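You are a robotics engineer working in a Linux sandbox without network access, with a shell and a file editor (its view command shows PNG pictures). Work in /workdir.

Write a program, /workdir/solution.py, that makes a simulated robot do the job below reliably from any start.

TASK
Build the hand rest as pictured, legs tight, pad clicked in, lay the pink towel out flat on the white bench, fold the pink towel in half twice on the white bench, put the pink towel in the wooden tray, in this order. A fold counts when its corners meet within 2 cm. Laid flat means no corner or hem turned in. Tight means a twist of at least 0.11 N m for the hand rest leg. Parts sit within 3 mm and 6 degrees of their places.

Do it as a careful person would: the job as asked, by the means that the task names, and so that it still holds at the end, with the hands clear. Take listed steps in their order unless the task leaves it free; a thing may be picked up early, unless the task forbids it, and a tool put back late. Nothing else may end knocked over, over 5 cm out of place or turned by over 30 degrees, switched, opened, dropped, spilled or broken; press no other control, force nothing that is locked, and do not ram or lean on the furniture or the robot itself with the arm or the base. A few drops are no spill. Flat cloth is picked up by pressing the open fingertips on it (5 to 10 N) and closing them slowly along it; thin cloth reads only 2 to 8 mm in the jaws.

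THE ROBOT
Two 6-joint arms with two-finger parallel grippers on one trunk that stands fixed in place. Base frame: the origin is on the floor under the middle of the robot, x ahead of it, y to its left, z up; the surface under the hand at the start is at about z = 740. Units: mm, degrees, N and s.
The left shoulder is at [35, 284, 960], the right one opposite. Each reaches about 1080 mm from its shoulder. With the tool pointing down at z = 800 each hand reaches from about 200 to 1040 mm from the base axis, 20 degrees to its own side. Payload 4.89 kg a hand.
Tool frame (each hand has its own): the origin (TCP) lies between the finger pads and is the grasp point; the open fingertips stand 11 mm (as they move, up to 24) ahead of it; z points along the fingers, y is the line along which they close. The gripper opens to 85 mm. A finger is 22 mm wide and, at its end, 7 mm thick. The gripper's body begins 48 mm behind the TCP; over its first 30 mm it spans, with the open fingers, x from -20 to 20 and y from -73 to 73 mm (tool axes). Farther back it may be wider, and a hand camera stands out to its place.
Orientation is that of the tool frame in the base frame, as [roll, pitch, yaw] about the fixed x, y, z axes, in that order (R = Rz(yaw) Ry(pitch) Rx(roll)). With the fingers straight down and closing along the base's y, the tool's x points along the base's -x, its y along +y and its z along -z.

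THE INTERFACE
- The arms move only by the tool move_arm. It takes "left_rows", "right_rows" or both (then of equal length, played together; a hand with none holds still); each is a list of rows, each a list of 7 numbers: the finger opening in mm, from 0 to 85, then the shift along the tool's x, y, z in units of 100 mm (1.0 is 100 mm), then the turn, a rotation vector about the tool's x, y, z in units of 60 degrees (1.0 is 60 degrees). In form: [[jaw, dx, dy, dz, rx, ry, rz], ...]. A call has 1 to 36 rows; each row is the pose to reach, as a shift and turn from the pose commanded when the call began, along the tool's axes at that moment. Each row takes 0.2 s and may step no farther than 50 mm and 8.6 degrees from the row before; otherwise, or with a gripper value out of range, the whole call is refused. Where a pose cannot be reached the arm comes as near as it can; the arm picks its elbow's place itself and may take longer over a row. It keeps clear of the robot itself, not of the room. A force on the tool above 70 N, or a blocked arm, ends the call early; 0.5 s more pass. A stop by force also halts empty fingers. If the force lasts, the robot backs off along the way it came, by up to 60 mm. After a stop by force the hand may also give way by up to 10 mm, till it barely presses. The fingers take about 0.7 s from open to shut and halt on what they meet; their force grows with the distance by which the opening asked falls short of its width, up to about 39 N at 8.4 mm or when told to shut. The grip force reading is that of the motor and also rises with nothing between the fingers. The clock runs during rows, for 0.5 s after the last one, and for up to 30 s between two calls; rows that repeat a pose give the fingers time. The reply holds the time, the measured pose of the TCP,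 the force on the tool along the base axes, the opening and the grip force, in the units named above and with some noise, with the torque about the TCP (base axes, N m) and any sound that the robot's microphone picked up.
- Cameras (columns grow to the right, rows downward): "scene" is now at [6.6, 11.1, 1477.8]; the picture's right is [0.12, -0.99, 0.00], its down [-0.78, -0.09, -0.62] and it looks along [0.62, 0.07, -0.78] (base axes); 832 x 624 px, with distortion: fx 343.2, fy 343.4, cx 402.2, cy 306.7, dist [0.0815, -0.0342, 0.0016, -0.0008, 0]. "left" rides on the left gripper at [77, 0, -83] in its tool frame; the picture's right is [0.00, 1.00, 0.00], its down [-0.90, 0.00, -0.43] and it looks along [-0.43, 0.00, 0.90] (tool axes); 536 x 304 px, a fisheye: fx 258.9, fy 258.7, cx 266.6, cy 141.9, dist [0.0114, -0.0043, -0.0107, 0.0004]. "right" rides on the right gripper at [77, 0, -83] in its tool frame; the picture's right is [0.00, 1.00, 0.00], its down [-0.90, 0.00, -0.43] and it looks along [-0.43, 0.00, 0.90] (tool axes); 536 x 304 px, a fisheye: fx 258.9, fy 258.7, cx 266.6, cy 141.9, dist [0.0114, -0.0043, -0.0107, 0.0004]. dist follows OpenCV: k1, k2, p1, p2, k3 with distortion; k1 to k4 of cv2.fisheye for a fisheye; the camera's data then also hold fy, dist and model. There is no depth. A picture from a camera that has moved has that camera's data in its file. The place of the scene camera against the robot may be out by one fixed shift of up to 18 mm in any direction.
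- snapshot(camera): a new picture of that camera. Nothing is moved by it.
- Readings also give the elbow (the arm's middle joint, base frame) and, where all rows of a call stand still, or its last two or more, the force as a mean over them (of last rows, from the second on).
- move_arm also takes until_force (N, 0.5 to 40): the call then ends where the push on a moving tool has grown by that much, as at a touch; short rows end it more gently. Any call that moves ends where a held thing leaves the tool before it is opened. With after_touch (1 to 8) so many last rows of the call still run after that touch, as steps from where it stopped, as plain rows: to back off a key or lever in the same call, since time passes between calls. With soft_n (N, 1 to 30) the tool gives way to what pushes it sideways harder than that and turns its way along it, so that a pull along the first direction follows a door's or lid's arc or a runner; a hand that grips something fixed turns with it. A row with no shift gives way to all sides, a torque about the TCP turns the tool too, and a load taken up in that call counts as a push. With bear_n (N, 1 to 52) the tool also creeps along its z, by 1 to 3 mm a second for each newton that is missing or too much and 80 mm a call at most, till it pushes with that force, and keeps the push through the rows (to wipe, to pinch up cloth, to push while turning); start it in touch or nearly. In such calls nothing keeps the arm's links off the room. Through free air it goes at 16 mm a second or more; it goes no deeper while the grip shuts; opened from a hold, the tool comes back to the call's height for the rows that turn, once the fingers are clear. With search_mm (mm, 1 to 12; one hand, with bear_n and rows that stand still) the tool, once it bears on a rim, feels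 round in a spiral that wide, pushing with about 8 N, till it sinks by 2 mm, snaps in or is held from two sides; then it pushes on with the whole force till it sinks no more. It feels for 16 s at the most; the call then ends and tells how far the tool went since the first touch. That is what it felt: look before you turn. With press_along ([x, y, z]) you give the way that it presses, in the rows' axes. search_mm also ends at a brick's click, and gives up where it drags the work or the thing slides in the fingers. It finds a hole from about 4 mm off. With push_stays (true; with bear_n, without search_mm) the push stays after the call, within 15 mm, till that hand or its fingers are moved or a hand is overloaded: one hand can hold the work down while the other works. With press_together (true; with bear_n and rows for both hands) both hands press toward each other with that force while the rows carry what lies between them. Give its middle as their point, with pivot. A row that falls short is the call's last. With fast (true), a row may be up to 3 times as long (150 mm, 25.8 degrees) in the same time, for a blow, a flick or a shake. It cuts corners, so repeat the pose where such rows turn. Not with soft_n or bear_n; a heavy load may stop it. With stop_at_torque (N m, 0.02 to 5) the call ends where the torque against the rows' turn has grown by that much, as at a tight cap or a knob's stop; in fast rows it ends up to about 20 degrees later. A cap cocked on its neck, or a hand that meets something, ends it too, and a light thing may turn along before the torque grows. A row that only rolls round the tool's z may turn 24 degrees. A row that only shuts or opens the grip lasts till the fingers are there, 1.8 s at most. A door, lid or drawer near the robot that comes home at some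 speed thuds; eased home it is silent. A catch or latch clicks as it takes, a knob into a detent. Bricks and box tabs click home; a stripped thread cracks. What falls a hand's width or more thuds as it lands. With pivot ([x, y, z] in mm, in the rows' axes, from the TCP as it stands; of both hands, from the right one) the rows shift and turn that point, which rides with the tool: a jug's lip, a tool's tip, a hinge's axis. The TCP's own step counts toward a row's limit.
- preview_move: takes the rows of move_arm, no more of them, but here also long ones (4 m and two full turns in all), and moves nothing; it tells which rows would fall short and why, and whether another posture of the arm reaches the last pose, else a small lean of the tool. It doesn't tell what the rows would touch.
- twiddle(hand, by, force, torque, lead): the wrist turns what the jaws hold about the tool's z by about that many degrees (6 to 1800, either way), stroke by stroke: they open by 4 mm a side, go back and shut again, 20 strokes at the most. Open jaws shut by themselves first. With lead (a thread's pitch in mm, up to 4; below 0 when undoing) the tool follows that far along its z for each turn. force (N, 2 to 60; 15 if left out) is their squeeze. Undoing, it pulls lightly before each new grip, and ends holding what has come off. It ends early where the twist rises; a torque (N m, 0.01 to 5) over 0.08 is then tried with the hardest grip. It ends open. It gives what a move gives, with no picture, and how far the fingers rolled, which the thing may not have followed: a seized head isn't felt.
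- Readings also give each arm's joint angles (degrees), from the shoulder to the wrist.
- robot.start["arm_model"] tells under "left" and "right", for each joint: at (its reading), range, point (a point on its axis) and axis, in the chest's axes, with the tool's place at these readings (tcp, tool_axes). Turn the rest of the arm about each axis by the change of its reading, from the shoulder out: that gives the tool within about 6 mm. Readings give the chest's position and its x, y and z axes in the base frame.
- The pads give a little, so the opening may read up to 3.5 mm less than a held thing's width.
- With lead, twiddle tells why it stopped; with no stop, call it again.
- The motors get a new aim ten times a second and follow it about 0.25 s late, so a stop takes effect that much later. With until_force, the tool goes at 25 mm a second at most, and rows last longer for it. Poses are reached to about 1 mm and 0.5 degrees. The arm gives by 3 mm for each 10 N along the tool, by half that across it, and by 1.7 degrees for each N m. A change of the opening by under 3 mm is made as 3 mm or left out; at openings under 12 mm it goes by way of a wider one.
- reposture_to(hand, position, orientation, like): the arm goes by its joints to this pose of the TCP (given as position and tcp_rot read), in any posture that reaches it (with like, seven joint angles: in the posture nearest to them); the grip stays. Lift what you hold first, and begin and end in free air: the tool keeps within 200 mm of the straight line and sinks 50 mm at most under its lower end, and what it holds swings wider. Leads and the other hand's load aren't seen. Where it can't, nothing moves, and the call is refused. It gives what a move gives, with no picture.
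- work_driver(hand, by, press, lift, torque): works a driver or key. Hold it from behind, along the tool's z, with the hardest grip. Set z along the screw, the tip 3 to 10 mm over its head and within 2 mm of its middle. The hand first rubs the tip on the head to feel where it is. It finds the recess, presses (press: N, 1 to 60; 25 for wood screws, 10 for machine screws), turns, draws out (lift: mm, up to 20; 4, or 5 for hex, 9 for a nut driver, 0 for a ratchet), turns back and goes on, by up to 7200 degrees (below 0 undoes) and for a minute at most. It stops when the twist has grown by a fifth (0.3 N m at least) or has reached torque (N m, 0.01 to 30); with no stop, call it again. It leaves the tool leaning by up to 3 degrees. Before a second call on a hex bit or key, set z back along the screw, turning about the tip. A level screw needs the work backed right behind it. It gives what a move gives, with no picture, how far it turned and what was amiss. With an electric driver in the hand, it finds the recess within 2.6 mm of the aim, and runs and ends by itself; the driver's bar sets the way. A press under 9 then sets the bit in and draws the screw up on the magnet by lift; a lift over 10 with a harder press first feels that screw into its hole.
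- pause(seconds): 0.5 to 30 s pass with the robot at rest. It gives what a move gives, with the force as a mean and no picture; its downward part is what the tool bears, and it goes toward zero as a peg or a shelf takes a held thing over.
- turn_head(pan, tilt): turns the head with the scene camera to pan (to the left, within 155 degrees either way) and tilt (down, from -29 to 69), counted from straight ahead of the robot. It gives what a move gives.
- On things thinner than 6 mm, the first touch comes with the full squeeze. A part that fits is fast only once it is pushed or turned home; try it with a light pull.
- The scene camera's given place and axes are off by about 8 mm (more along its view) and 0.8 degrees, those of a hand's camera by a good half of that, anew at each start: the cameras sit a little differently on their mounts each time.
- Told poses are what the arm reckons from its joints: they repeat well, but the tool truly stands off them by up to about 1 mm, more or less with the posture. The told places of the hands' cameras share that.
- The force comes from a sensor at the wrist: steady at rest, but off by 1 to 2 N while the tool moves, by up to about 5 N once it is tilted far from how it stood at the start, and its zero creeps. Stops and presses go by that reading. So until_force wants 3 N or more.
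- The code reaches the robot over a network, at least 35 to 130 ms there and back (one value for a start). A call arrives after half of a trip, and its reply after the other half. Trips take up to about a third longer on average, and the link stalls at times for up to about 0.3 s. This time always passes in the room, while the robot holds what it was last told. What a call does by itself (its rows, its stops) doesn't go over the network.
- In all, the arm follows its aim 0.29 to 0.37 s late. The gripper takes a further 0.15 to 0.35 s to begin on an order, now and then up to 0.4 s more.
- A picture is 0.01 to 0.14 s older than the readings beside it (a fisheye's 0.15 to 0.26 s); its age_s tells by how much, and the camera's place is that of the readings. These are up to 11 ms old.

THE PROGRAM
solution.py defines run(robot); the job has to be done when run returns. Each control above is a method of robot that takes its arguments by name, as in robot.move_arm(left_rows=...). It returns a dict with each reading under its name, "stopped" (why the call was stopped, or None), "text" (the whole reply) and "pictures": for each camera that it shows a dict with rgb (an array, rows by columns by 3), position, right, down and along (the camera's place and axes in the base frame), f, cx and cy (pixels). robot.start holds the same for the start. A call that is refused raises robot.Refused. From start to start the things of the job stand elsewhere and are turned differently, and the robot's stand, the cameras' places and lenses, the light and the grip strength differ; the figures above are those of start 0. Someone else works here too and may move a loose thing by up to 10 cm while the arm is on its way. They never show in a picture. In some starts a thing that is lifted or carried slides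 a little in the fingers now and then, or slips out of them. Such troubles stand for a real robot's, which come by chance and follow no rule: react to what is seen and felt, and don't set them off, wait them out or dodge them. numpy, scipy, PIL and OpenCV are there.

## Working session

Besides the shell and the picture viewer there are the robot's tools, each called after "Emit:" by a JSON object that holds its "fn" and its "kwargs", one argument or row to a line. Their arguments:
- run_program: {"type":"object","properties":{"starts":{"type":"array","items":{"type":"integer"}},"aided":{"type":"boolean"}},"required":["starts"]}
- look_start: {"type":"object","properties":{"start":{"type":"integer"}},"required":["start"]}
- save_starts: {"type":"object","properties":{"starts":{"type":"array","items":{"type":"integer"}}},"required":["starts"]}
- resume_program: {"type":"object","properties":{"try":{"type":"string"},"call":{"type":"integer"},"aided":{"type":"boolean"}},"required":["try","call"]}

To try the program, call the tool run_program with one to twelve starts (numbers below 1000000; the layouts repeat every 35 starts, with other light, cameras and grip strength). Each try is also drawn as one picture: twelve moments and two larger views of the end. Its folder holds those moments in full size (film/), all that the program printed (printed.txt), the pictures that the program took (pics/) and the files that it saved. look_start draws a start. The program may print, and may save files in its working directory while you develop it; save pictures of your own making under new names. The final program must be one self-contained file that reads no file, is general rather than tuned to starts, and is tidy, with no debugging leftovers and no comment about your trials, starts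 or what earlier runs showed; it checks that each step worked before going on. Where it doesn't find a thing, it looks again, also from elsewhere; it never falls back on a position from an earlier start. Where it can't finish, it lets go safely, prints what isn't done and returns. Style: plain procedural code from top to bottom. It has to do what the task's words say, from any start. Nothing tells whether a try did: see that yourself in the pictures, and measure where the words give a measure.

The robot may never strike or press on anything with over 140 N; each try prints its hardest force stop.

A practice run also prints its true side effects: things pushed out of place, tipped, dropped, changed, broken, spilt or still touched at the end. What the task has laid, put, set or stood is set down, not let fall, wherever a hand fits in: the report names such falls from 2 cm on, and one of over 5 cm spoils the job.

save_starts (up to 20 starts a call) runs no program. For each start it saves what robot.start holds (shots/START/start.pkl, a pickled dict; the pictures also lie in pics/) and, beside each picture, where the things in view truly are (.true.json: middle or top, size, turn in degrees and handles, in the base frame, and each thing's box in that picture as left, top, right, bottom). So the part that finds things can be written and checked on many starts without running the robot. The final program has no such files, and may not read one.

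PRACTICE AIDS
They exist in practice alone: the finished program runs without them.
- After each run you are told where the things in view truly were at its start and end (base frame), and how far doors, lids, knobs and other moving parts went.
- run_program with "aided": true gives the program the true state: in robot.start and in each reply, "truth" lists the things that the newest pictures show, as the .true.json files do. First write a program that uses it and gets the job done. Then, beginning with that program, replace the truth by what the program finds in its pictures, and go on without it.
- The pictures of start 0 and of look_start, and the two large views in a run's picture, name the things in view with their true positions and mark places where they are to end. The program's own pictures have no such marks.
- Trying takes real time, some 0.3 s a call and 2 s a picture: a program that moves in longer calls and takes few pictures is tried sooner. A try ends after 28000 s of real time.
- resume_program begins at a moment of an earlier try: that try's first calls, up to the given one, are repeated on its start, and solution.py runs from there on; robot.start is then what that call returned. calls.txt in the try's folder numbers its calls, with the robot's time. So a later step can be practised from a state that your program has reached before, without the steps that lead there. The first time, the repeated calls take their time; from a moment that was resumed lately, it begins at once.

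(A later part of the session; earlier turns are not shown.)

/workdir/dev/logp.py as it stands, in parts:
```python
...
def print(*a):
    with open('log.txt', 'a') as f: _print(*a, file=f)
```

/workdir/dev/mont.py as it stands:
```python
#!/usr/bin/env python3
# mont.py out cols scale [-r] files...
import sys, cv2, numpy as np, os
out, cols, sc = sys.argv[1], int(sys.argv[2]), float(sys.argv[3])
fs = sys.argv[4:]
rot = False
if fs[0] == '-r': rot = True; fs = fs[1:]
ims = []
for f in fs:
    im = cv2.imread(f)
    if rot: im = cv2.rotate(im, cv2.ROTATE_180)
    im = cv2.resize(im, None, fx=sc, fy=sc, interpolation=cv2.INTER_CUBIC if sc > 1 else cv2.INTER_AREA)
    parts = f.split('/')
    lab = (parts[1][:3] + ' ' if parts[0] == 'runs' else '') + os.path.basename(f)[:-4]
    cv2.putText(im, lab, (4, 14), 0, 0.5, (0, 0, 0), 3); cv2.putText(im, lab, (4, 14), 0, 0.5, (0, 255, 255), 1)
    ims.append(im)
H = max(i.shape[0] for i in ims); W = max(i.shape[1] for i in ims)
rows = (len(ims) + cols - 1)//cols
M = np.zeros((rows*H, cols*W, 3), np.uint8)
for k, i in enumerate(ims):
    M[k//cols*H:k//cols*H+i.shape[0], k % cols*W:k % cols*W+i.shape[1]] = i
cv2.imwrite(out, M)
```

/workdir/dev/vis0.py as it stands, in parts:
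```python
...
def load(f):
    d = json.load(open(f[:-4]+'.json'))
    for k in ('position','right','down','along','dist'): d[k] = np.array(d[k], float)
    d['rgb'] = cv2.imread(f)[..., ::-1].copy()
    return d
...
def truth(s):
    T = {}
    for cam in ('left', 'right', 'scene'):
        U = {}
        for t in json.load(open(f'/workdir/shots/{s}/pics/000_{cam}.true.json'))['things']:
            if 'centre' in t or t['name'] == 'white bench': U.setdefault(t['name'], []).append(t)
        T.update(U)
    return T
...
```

View /workdir/start0/pics/000_scene.png

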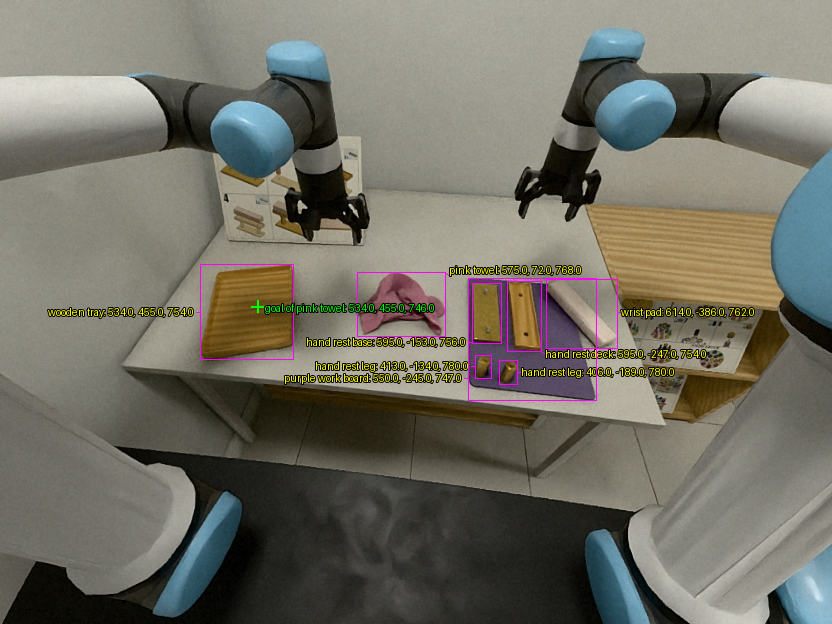

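```bash
cd /workdir; cat dev/e6.py; echo ------; cat dev/e2.py; echo -----; cat dev/d1.py; ls start0 start0/pics; python3 -c "
import json;print(json.dumps(json.load(open('runs/011_start35/truth.json')))[:3000])"
```

```text
def look(c, tag, z=900):
    move({'left': [([*aim('left')[0][:2], 880],), ([c[0]+30, c[1], z], down(0, -15), 85)]})
    C = corners('left'); snap('right'); report(tag); return C
def tilted(R, e, tilt): return Rot.from_rotvec(np.array([e[1], -e[0], 0])*-tilt, degrees=True).as_matrix() @ R
def lay(ends, e, tilt, L, z0=740, drag=30, obs='right'):
    Rt = {h: tilted(R, e, tilt) for h, (g, R) in ends.items()}
    def path(*pts): return {h: [(tcp(ends[h][0]-e*b, z0+z, Rt[h]), Rt[h], None, s) for b, z, s in pts] for h in ends}
    move(path((L+drag, L+25, 25)), hold=2); corners('left'); snap(obs)
    move(path((L+drag-60, L-25, 15))); corners('left'); snap(obs)
    move(path((50, 75, 15), (0, 15, 15))); corners('left'); snap(obs); show('left', 'laid')
    P = {h: aim(h)[0] for h in ends}
    move({h: [(P[h]+[0, 0, 4], None, 30)] for h in ends}, hold=2)
    move({h: [(P[h]-Rt[h][:, 2]*50+[0, 0, 4], None, None, 15), (P[h]-Rt[h][:, 2]*50+[0, 0, 100],)] for h in ends})
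def run(robot):
    begin(robot)
    C = corners('left')[:, :2]
    o = np.argsort(C[:, 0]); a, b = C[o[:2]].mean(0), C[o[2:]].mean(0); n = unit(b-a); e = np.array([-n[1], n[0]])
    R = down(ang(n))
    G = {'left': (b-n*20, R), 'right': (a+n*20, R)}
    go('left', [*G['left'][0], 900], R)
    pinch(G, 40, 6)
    move({h: [([*G[h][0], 930], None, None, 20)] for h in HANDS}); show('left', 'up'); show('right', 'up')
    lay({h: (G[h][0]+e*60, R) for h in HANDS}, e, 30, 140, obs='scene')
    m = (a+b)/2
    go('right', [m[0]-20, m[1]-240, 950], down(90, 22), 85); go('right', [m[0]-20, m[1]-240, 850])
    C = look(m, 'FOLD1', 1000)[:, :2]
    a, b = C[o[:2]].mean(0), C[o[2:]].mean(0); n = unit(b-a); e = np.array([-n[1], n[0]])
    mid = (a+b)/2+e*62; R = down(ang(-e))
    pinch({'left': (mid, R)}, 50, 7, 750); snap('right')
    go('left', [*mid, 975], step=20); corners('left'); snap('right')
    lay({'left': (mid-n*90, R)}, -n, 30, 184)
    look(mid, 'FOLD2')
    for tilt, w in ((20, 55),):
        m = np.array(things('pink towel')[0]['centre'][:2]); g = m-n*80-e*5
        Rt = tilted(R, -n, tilt)
        z = 742+(w/2+7)*math.sin(math.radians(tilt))
        move({'left': [(tcp(g, 850, Rt), Rt, w), (np.array([*g, z])-Rt[:, 2]*tip(w), None, None, 25)]}); snap('right'); show('left', 'at')
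        jaws({'left': [w]*2+list(np.arange(w-10, 14, -10))+[0]}, bear_n=6); snap('right'); show('left', 'spine'); corners('left')
        go('left', tcp(g+n*80, 950, Rt), step=20)
        lay({'left': (g, R)}, -n, 20, 184)
        look(m, 'CARRY')
------
def fine(h, p, R, n=3):
    for k in range(n):
        go(h, p, R); show(h, 'fine')
def run(robot):
    begin(robot)
    h = 'right'
    base = things('hand rest base')[0]; deck = things('hand rest deck')[0]; pad = things('wrist pad')[0]; legs = things('hand rest leg')
    c = np.array(legs[0]['centre']); b = np.array(base['centre'])
    go(h, [c[0], c[1], 860], down(0), jaw=45); show(h)
    fine(h, [c[0], c[1], 860], down(0))
    snap(h)
    go(h, [c[0], c[1], 800], down(0), step=20); show(h)
    snap(h)
    raw(h, [[0, 0,0,0,0,0,0]]); show(h, 'grip')
    snap(h)
    go(h, [c[0], c[1], 900], down(0), step=25); show(h)
    snap(h)
    s = b + [65, 0, 0]
    go(h, [s[0], s[1], 860], down(0)); show(h)
    snap(h)
    fine(h, [s[0], s[1], 826], down(0))
    snap(h)
    go(h, [s[0], s[1], 806], down(0), step=2, until_force=4); show(h, 'touch')
    raw(h, [[0, 0,0,0,0,0,0]]*5, bear_n=8, search_mm=4); show(h, 'search')
    snap(h); print(things('hand rest leg'))
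    note(robot.twiddle(hand=h, by=1800, lead=1.25, torque=0.18)); show(h, 'twiddle')
    snap(h); print(things('hand rest leg'), things('hand rest base'))
    note(robot.twiddle(hand=h, by=1800, lead=1.25, torque=0.18)); show(h, 'twiddle')
    snap(h); print(things('hand rest leg'), things('hand rest base'))
-----
def view(hand, target, height, yaw, lean=0):
    p = pose(target[:2]-way(yaw)*height*math.tan(math.radians(lean)), BOARD_Z+height, yaw, lean-14.5)
    p = shifted(p, -tool_axes(p) @ [77, 0, -83])
    ok = travel({hand: p}, 85, 880)
    fingers([hand], [85])
    print(hand, ok, p.round(1), measured(hand).round(1), state['reply'][hand+'_joint angles'])
    return state['robot'].snapshot(camera=hand)
def run(robot):
    begin(robot)
    T = {}
    for t in robot.start['truth']:
        if 'centre' in t: T.setdefault(t['name'], []).append(t)
    B = np.array(T['purple work board'][0]['centre'][:2])
    travel({'left': pose([400, 520], 1100), 'right': pose([350, -620], 1100)})
    robot.snapshot(camera='scene')
    r = view('right', B, 430, -90)
    for t in r['truth']:
        if 'centre' in t and t not in T.get(t['name'], []): T.setdefault(t['name'], []).append(t)
    view('right', B, 430, 90)
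    view('right', np.array(T['hand rest base'][0]['centre']), 220, 90)
    view('right', np.array(T['hand rest deck'][0]['centre']), 220, 90)
    p = T['wrist pad'][0]
    view('right', np.array(p['centre']), 240, wrap(p['yaw']+90, 180))
    view('right', B+[-130, 30], 240, 0)
    view('right', np.array(T['hand rest leg'][0]['centre']), 220, 0)
    view('right', np.array(T['hand rest base'][0]['centre']), 220, 90, 20)
    travel({'right': pose([350, -620], 1100)})
    view('left', B, 400, -90, 25)
    view('left', B+[-130, 160], 280, 0)
    c = np.array(T['pink towel'][0]['centre'])
    view('left', c, 400, 0)
    r = view('left', np.array(T['wooden tray'][0]['centre']), 400, 90)
    import json; json.dump(T, open('truth.json', 'w'))
start0:
pics

start0/pics:
000_left.json
000_left.png
000_right.json
000_right.png
000_scene.json
000_scene.png
{"hand rest deck": [{"name": "hand rest deck", "centre": [595.0, -247.0, 754.0], "size": [210.0, 58.0, 16.0], "yaw": 0.0, "tilt": 0, "foot_top_z": [746.0, 762.0]}], "hand rest leg": [{"name": "hand rest leg", "centre": [406.0, -189.0, 780.0], "size": [24.0, 24.0, 69.0], "yaw": 178.0, "tilt": 0, "foot_top_z": [746.0, 815.0]}, {"name": "hand rest leg", "centre": [413.0, -134.0, 780.0], "size": [24.0, 24.0, 69.0], "yaw": 120.0, "tilt": 0, "foot_top_z": [746.0, 815.0]}], "wrist pad": [{"name": "wrist pad", "centre": [614.0, -386.0, 762.0], "size": [202.0, 50.0, 32.0], "yaw": 30.0, "tilt": 5, "foot_top_z": [740.0, 784.0]}], "pink towel": [{"name": "pink towel", "centre": [575.0, 72.0, 768.0], "corners": [[490.0, 154.0, 743.0], [506.0, -35.0, 744.0], [607.0, -29.0, 759.0], [587.0, 177.0, 743.0]], "top_z": 829.0, "own_corners": [[490.0, 154.0, 743.0], [628.0, 97.0, 743.0], [506.0, -35.0, 744.0], [587.0, 177.0, 743.0]], "lies_open": 0.2}],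 "hand rest base": [{"name": "hand rest base", "centre": [595.0, -153.0, 756.0], "size": [190.0, 66.0, 21.0], "yaw": 0.0, "tilt": 0, "foot_top_z": [746.0, 767.0]}], "purple work board": [{"name": "purple work board", "centre": [550.0, -245.0, 747.0], "size": [270.0, 340.0, 14.0], "yaw": -90.0, "tilt": 0, "foot_top_z": [740.0, 754.0]}], "wooden tray": [{"name": "wooden tray", "centre": [534.0, 455.0, 754.0], "size": [200.0, 270.0, 28.0], "yaw": -73.0, "tilt": 0, "foot_top_z": [740.0, 768.0]}]}
```

```bash
cd /workdir; cat dev/e3.py | head -90; echo; cat runs/004_start0/printed.txt 2>/dev/null | cut -c1-260 | head -60; ls runs/004_start0 runs/005_start1
```

```text
def assemble(robot):
    h = 'right'
    base = things('hand rest base')[0]; deck = things('hand rest deck')[0]; pad = things('wrist pad')[0]; legs = things('hand rest leg')
    b = np.array(base['centre'])
    for leg, dx, off, tq in zip(legs, (65, -65), ([2, 0, 0], [0, 3.5, 0]), (0.16, 0.25)):
        c = np.array(leg['centre']); s = b+[dx, 0, 0]+off
        move({h: [([c[0], c[1], 860], down(0), 45), ([c[0], c[1], 800], None, None, 25)]})
        jaws({h: [0]}); show(h, 'grip')
        move({h: [([c[0], c[1], 890],), ([s[0], s[1], 890],), ([s[0], s[1], 826],)]})
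        jaws({h: [0]*3}, bear_n=8, search_mm=5); show(h, 'search')
        snap(h); tt('hand rest leg', 'hand rest base')
        for k in range(3):
            r = sync(h, robot.twiddle(hand=h, by=1800, lead=1.25, torque=tq)); show(h, 'twiddle')
            if r['stopped']: break
        p, R = aim(h)
        go(h, p+[0, 0, 60], jaw=45)
        snap(h); tt('hand rest leg', 'hand rest base')
        print(S['r']['right_joint angles'])
        go(h, R=down(0), turn=20, fast=True)
    c = np.array(deck['centre'])
    move({h: [([c[0], c[1], 880], down(0), 76), ([c[0], c[1], 768.5], None, None, 25)]}); show(h)
    jaws({h: [0]}); show(h, 'grip'); snap(h)
    move({h: [([c[0], c[1], 880],), ([b[0], b[1], 880],), ([b[0], b[1], 855],)]}); snap(h); tt('hand rest deck')
    jaws({h: [0]*3}, bear_n=15, search_mm=5); show(h, 'search'); snap(h); tt('hand rest deck')
    jaws({h: [0]*8}, bear_n=28); show(h, 'press'); snap(h); tt('hand rest deck')
    jaws({h: [76]})
    go(h, aim(h)[0]+[0, 0, 70]); snap(h); tt('hand rest deck', 'hand rest base')
    c = np.array(pad['centre'])
    move({h: [([c[0], c[1], 900], down(pad['yaw']), 72), ([c[0], c[1], 779], None, None, 25)]}); show(h)
    jaws({h: [0]}); show(h, 'grip'); snap(h)
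    move({h: [([c[0], c[1], 900],), ([b[0], b[1], 900], down(0)), ([b[0], b[1], 872],)]}); snap(h); tt('wrist pad')
    jaws({h: [0]*3}, bear_n=10, search_mm=5); show(h, 'search'); snap(h); tt('wrist pad')
    jaws({h: [0]*8}, bear_n=28); show(h, 'press'); snap(h); tt('wrist pad')
    jaws({h: [76]})
    go(h, aim(h)[0]+[0, 0, 70]); snap(h); tt('hand rest deck', 'hand rest base', 'wrist pad')
def towel1(robot, k):
    h = 'left'
    tw = things('pink towel')[0]
    c = np.array(tw['own_corners'][0]); m = np.array(tw['centre'])
    go(h, [m[0], m[1], 1000], down(0, -25)); snap(h)
    d = (m-c)[:2]; d /= np.linalg.norm(d)
    g = c[:2]+d*20
    yaw = math.degrees(math.atan2(d[1], d[0]))
    move({h: [([*g, 860], down(yaw), 40), ([*g, 745+tip(40)+4], None, None, 30)]}); snap(h)
    jaws({h: [40]*3}, bear_n=6); show(h, 'bear')
    jaws({h: [32, 24, 16, 8, 0, 0]}, bear_n=6); show(h, 'pinch'); snap(h)
    move({h: [([*g, 900], None, None, 30), ([m[0], m[1], 1250], down(0), None, 40)]}, hold=4); show(h, 'lift')
    snap(h); snap('scene'); tt('pink towel')
    go('right', [m[0], m[1]-250, 1000], down(90, 65)); show('right'); snap('right'); tt('pink towel')
    if k == 0:
        move({h: [([m[0]+300, m[1]-50, 1190], None, None, 40), ([m[0]-100, m[1], 790], None, None, 30)]})
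    else:
        move({h: [([m[0]-100, m[1], 1190], None, None, 40), ([m[0]+300, m[1]-50, 790], None, None, 30)]})
    show(h); snap('scene'); tt('pink towel')
    jaws({h: [50]})
    move({h: [(aim(h)[0]+[0, 0, 100], None, 85), ([m[0]+100, m[1], 1100], down(0, -25))]})
    snap(h); snap('scene'); tt('pink towel')
def run(robot):
    begin(robot)
    key = round(robot.start['left_position'][0])
    if key in (543, 544): assemble(robot)
    elif key in (546, 547): towel1(robot, 0)
    else: towel1(robot, 1)

 t 2.1 [406.1, -189.0, 860.2] [-180.0, 0.3, 179.9] F [-0.4, 0.2, -0.1] T [0.0, -0.06, 0.0] w 45.1 0.1 stop: None ["right joints allow a turn about the tool's z of: [160.0, -190.0]"]
fine t 3.1 [406.4, -188.8, 859.1] [180.0, -0.4, 179.9] F [0.3, 1.1, 0.3] T [-0.14, 0.01, 0.03] w 45.1 0.0 stop: None ["right joints allow a turn about the tool's z of: [160.0, -190.0]"]
fine t 4.0 [405.4, -189.0, 860.4] [179.9, 0.2, -179.6] F [0.0, -0.1, -0.3] T [0.02, -0.03, 0.03] w 45.1 0.0 stop: None ["right joints allow a turn about the tool's z of: [160.0, -190.0]"]
fine t 4.9 [405.5, -189.0, 860.5] [179.9, 0.2, 179.9] F [-0.1, 0.0, -0.3] T [0.0, -0.03, 0.02] w 45.1 0.1 stop: None ["right joints allow a turn about the tool's z of: [160.0, -190.0]"]
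 t 6.6 [406.8, -188.7, 799.3] [180.0, -0.4, 179.9] F [-0.4, 0.3, 0.0] T [-0.05, -0.08, 0.04] w 45.1 0.1 stop: None ["right joints allow a turn about the tool's z of: [160.0, -190.0]"]
grip t 8.2 [406.5, -188.8, 799.6] [180.0, -0.3, 179.9] F [-0.8, 0.6, 0.1] T [-0.08, -0.11, 0.04] w 24.0 39.1 stop: None ["right joints allow a turn about the tool's z of: [160.0, -190.0]"]
 t 10.1 [405.5, -188.9, 899.9] [-180.0, -0.4, 179.9] F [0.0, 0.2, -1.2] T [-0.04, -0.03, 0.02] w 24.0 38.7 stop: None ["right joints allow a turn about the tool's z of: [160.0, -190.0]"]
 t 12.2 [660.6, -152.9, 862.1] [179.9, 0.1, 179.9] F [-0.8, 0.2, -1.2] T [-0.05, -0.11, 0.03] w 24.0 39.0 stop: None ["right joints allow a turn about the tool's z of: [160.0, -180.0]"]
fine t 13.2 [660.0, -153.1, 826.1] [-179.6, 0.3, -179.6] F [-0.2, -0.8, -1.3] T [0.12, -0.06, 0.03] w 24.0 38.8 stop: None ["right joints allow a turn about the tool's z of: [160.0, -180.0]"]
fine t 14.1 [660.0, -153.4, 825.9] [179.9, 0.2, 179.9] F [-0.6, 0.0, -0.5] T [0.01, -0.11, 0.03] w 24.0 39.1 stop: None ["right joints allow a turn about the tool's z of: [160.0, -180.0]"]
fine t 15.1 [659.8, -152.4, 825.5] [-180.0, -0.3, 179.9] F [0.2, -0.4, -0.9] T [0.07, 0.0, 0.02] w 24.0 38.8 stop: None ["right joints allow a turn about the tool's z of: [160.0, -180.0]"]
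touch t 17.5 [660.4, -153.0, 814.6] [180.0, -0.1, 179.9] F [-0.3, 0.5, 0.1] T [-0.06, -0.12, 0.01] w 24.0 38.9 stop: stopped in row 9 (right hand): the force on the tool changed by as much as was asked; the commanded pose now lies on the row's line, as far alo
search t 23.1 [660.2, -153.7, 814.6] [179.8, 0.3, 180.0] F [-0.4, 1.7, 0.2] T [-0.3, -0.15, -0.01] w 24.0 39.1 stop: stopped in row 5 (right hand): it sank and bears again, or is held from two sides; the commanded pose is now the measured one ["right joints al
[{'name': 'hand rest leg', 'centre': [660.0, -154.0, 795.0], 'size': [24.0, 24.0, 69.0], 'yaw': 178.0, 'tilt': 0, 'foot_top_z': [761.0, 830.0]}, {'name': 'hand rest leg', 'centre': [413.0, -134.0, 780.0], 'size': [24.0, 24.0, 69.0], 'yaw': 120.0, 'tilt': 0, 'f
twiddle t 86.8 [660.4, -153.4, 812.7] [179.4, 0.3, 40.4] F [0.4, 0.7, -0.4] T [-0.1, 0.02, 0.02] w 35.5 0.0 stop: None ['fingers rolled: 1040.0', 'strokes: 7']
[{'name': 'hand rest leg', 'centre': [660.0, -154.0, 792.0], 'size': [24.0, 24.0, 69.0], 'yaw': -142.0, 'tilt': 0, 'foot_top_z': [757.0, 826.0]}, {'name': 'hand rest leg', 'centre': [413.0, -134.0, 780.0], 'size': [24.0, 24.0, 69.0], 'yaw': 120.0, 'tilt': 0, '
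twiddle t 109.0 [660.6, -153.2, 813.2] [-179.6, -0.2, -117.8] F [0.6, 1.2, -0.1] T [-0.15, 0.06, 0.02] w 35.5 0.1 stop: the twist at the wrist rose to the torque asked for ['fingers rolled: 29.0', 'strokes: 2', 'stopped: the twist at the wrist rose to the torq
[{'name': 'hand rest leg', 'centre': [660.0, -154.0, 792.0], 'size': [24.0, 24.0, 69.0], 'yaw': -179.0, 'tilt': 0, 'foot_top_z': [757.0, 826.0]}, {'name': 'hand rest leg', 'centre': [413.0, -134.0, 780.0], 'size': [24.0, 24.0, 69.0], 'yaw': 120.0, 'tilt': 0, '
runs/004_start0:
calls.txt
film
film.png
pics
printed.txt
solution.py

runs/005_start1:
calls.txt
film
film.png
pics
printed.txt
solution.py
```

```bash
cd /workdir; python3 dev/mont.py w/a.png 3 0.9 $(ls runs/011_start37/pics/*_right.png | sort) ; ls runs/011_start37/pics | tr '\n' ' '
```

```text
000_left.json 000_left.png 000_right.json 000_right.png 000_scene.json 000_scene.png 004_scene.json 004_scene.png 007_right.json 007_right.png 011_right.json 011_right.png 014_right.json 014_right.png 018_right.json 018_right.png 022_right.json 022_right.png 026_right.json 026_right.png 029_right.json 029_right.png 033_right.json 033_right.png 038_left.json 038_left.png 042_left.json 042_left.png 046_left.json 046_left.png 050_left.json 050_left.png 
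```

View /workdir/w/a.png

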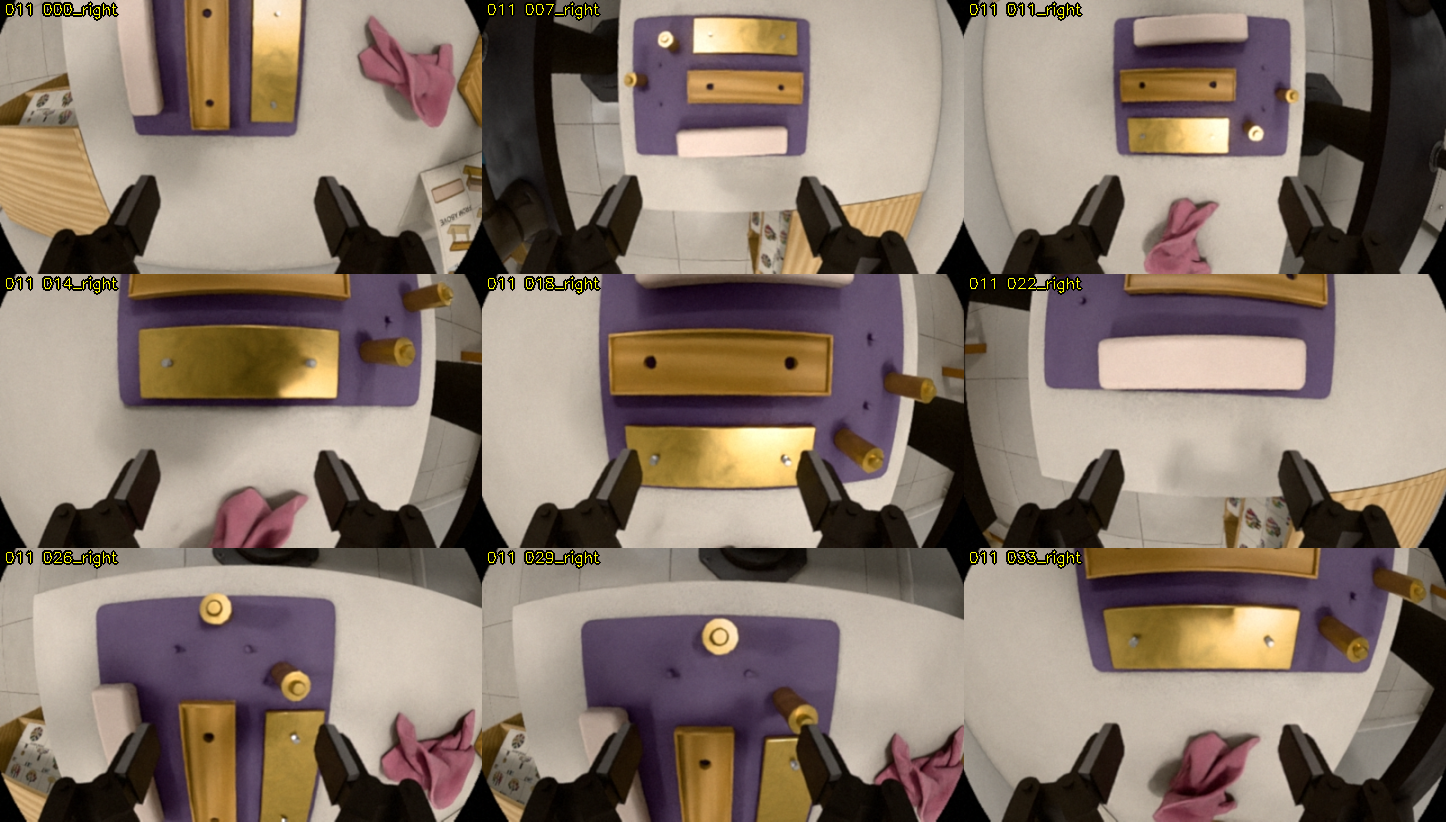

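```bash
cd /workdir; python3 dev/mont.py w/a.png 7 0.31 $(for i in $(seq 0 34); do ls shots/$i/pics/*scene.png | head -1; done)
```

```text
(no output)
```

View /workdir/w/a.png

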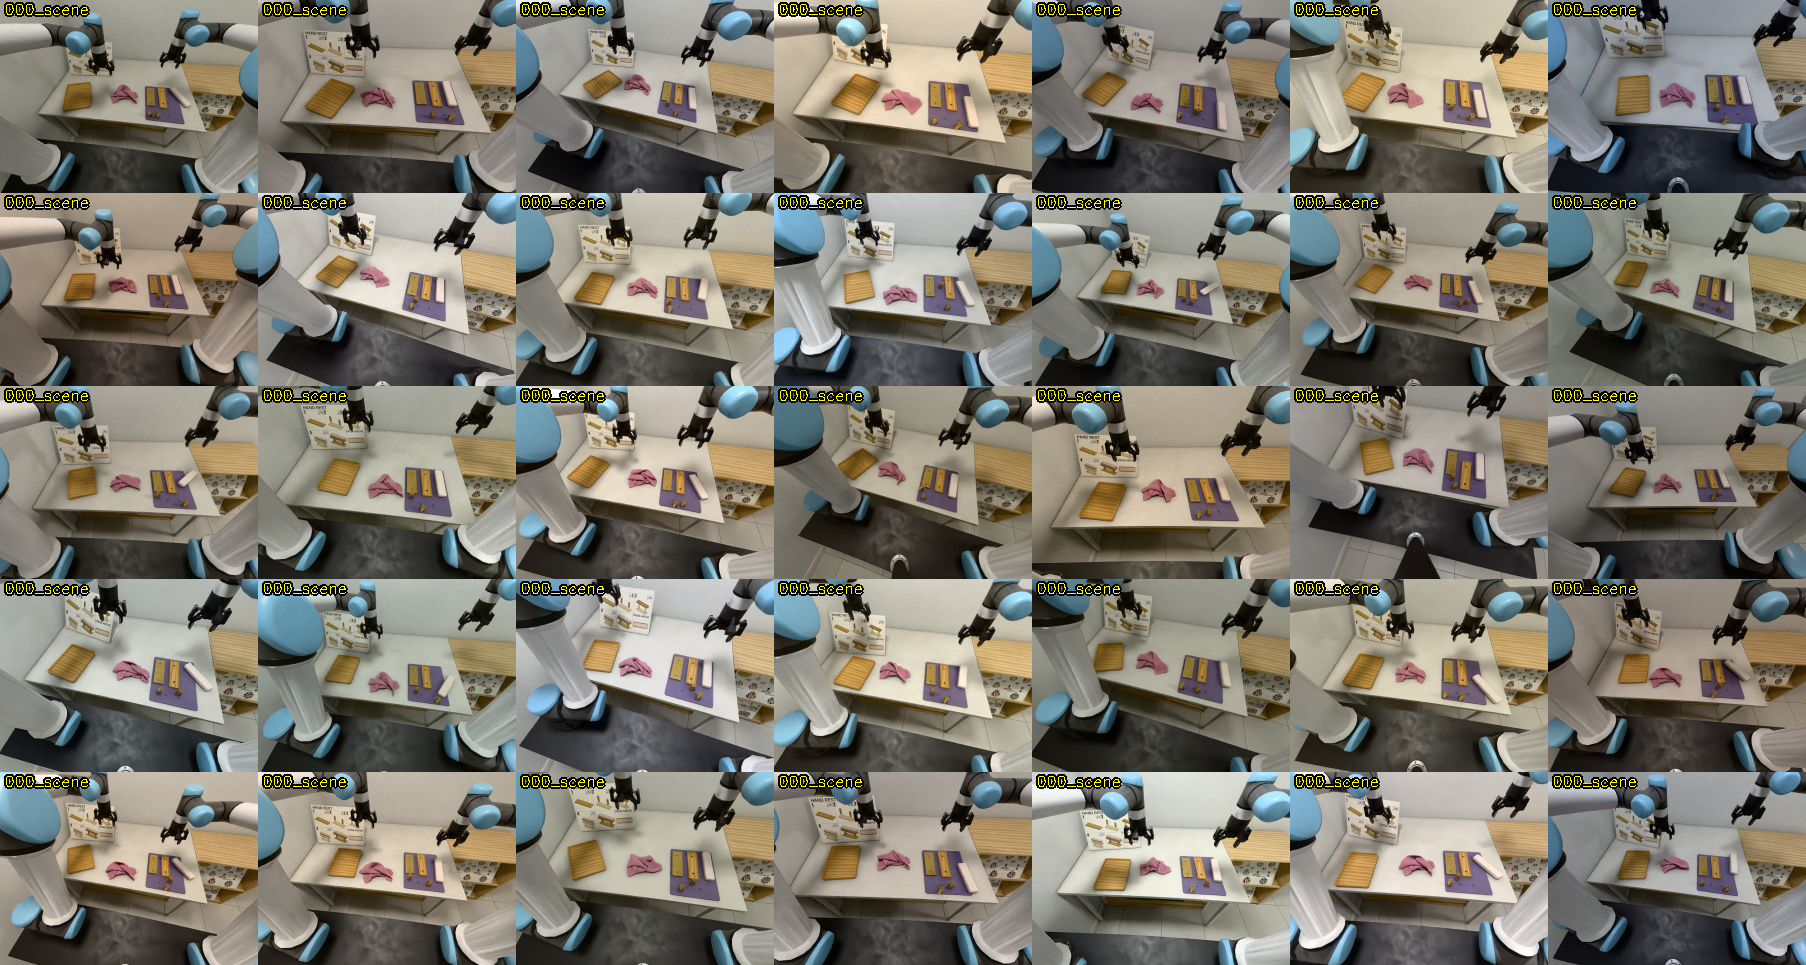

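```bash
cd /workdir; python3 - <<'E'
import json,glob,numpy as np
for i in range(35):
    T={}
    for f in glob.glob(f'shots/{i}/pics/*.true.json'):
        d=json.load(open(f)); d=d if isinstance(d,list) else d.get('things',d)
        for t in d:
            if 'centre' in t: T.setdefault(t['name'],{})[tuple(t['centre'])]=t
    B=np.array(list(T['purple work board'])[0]); p=list(T['wrist pad'].values())[0]; d=list(T['hand rest deck'].values())[0]
    print(i,'pad',(np.array(p['centre'])-B)[:2].astype(int),int(p['yaw']),p['tilt'],[int(z) for z in p['foot_top_z']],'deck',int(d['yaw']),d['tilt'],'legs',[(np.array(l)-B)[:3].astype(int).tolist() for l in T['hand rest leg']])
E
```

```text
0 pad [  64 -141] 30 5 [740, 784] deck 0 0 legs [[-144, 56, 33], [-137, 111, 33]]
1 pad [ 45 -90] 0 0 [746, 778] deck 0 0 legs [[-135, 46, 33], [-146, -49, 33]]
2 pad [  21 -102] 2 0 [746, 778] deck 0 0 legs [[-151, 13, 33], [-90, 77, 33]]
3 pad [ -53 -106] 0 0 [746, 778] deck 0 0 legs [[-153, 107, 33], [-162, -17, 33]]
4 pad [ -71 -144] -4 10 [739, 782] deck 0 0 legs [[-88, 15, 33], [-136, 120, 33]]
5 pad [-24 -81] -179 0 [746, 778] deck 0 0 legs [[-85, 94, 33], [-138, -15, 33]]
6 pad [ 45 -90] 0 0 [746, 778] deck 0 0 legs [[-168, 52, 33], [-95, 89, 33]]
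7 pad [ 45 -90] 0 0 [746, 778] deck 0 0 legs [[-98, 76, 33], [-156, 28, 33]]
8 pad [ 45 -90] 0 0 [746, 778] deck 0 0 legs [[-147, 84, 33], [-97, 66, 33]]
9 pad [  59 -130] 166 0 [746, 778] deck 0 0 legs [[-105, 111, 33], [-158, 102, 33]]
10 pad [   4 -146] -168 7 [739, 782] deck 178 0 legs [[38, 17, 33], [-137, -7, 33]]
11 pad [  75 -138] -45 4 [740, 784] deck 0 0 legs [[-89, 76, 33], [-111, 21, 33]]
12 pad [  -2 -126] -169 0 [746, 778] deck 0 0 legs [[-114, -51, 33], [-137, -3, 33]]
13 pad [ 45 -90] 0 0 [746, 778] deck 0 0 legs [[-133, -39, 33], [-123, 82, 33]]
14 pad [  77 -138] 135 4 [740, 784] deck 0 0 legs [[-95, 109, 33], [-149, -54, 33]]
15 pad [ 45 -90] 0 0 [746, 778] deck 0 0 legs [[-154, 40, 33], [-80, 102, 33]]
16 pad [  22 -123] 22 0 [746, 778] deck 0 0 legs [[-158, 40, 33], [-145, -10, 33]]
17 pad [ 22 -96] 177 0 [746, 778] deck 0 0 legs [[-142, 96, 33], [-81, 121, 33]]
18 pad [  53 -106] -5 0 [746, 778] deck 0 0 legs [[-137, 42, 33], [-152, 101, 33]]
19 pad [ 45 -90] 0 0 [746, 778] deck -2 0 legs [[-138, 70, 33], [-79, 85, 33]]
20 pad [ 45 -90] 0 0 [746, 778] deck 0 0 legs [[-152, 44, 33], [-122, -1, 33]]
21 pad [  52 -142] -139 4 [740, 783] deck 0 0 legs [[-115, 87, 33], [-96, -23, 33]]
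22 pad [ -26 -134] 148 0 [746, 778] deck 0 0 legs [[-154, -49, 33], [-104, 82, 33]]
23 pad [ 45 -90] 0 0 [746, 778] deck 0 0 legs [[-138, -45, 33], [-92, -10, 33]]
24 pad [  60 -124] -10 0 [746, 778] deck 0 0 legs [[-122, 81, 33], [-158, 3, 33]]
25 pad [  47 -144] 6 9 [739, 782] deck 0 0 legs [[-137, 22, 33], [-141, 117, 33]]
26 pad [ -63 -138] -144 5 [740, 784] deck 0 0 legs [[-155, 24, 33], [-154, 118, 33]]
27 pad [  54 -127] 35 0 [746, 778] deck 0 0 legs [[-98, 26, 33], [-166, 71, 33]]
28 pad [  37 -128] -143 0 [746, 778] deck 0 0 legs [[-99, -26, 33], [-160, -2, 33]]
29 pad [  -2 -117] -6 0 [746, 778] deck 0 0 legs [[-132, -26, 33], [-98, 100, 33]]
30 pad [ 45 -90] 0 0 [746, 778] deck 0 0 legs [[-90, 13, 33], [-137, 81, 33]]
31 pad [ -58 -122] -173 0 [746, 778] deck 0 0 legs [[-130, -4, 33], [-162, 57, 33]]
32 pad [  25 -110] -7 0 [746, 778] deck 0 0 legs [[-106, -16, 33], [-155, 85, 33]]
33 pad [  29 -141] 39 4 [740, 784] deck 0 0 legs [[-129, 113, 33], [-82, 62, 33]]
34 pad [  94 -142] -8 9 [739, 783] deck 0 0 legs [[-146, -50, 33], [-126, 107, 33]]
```

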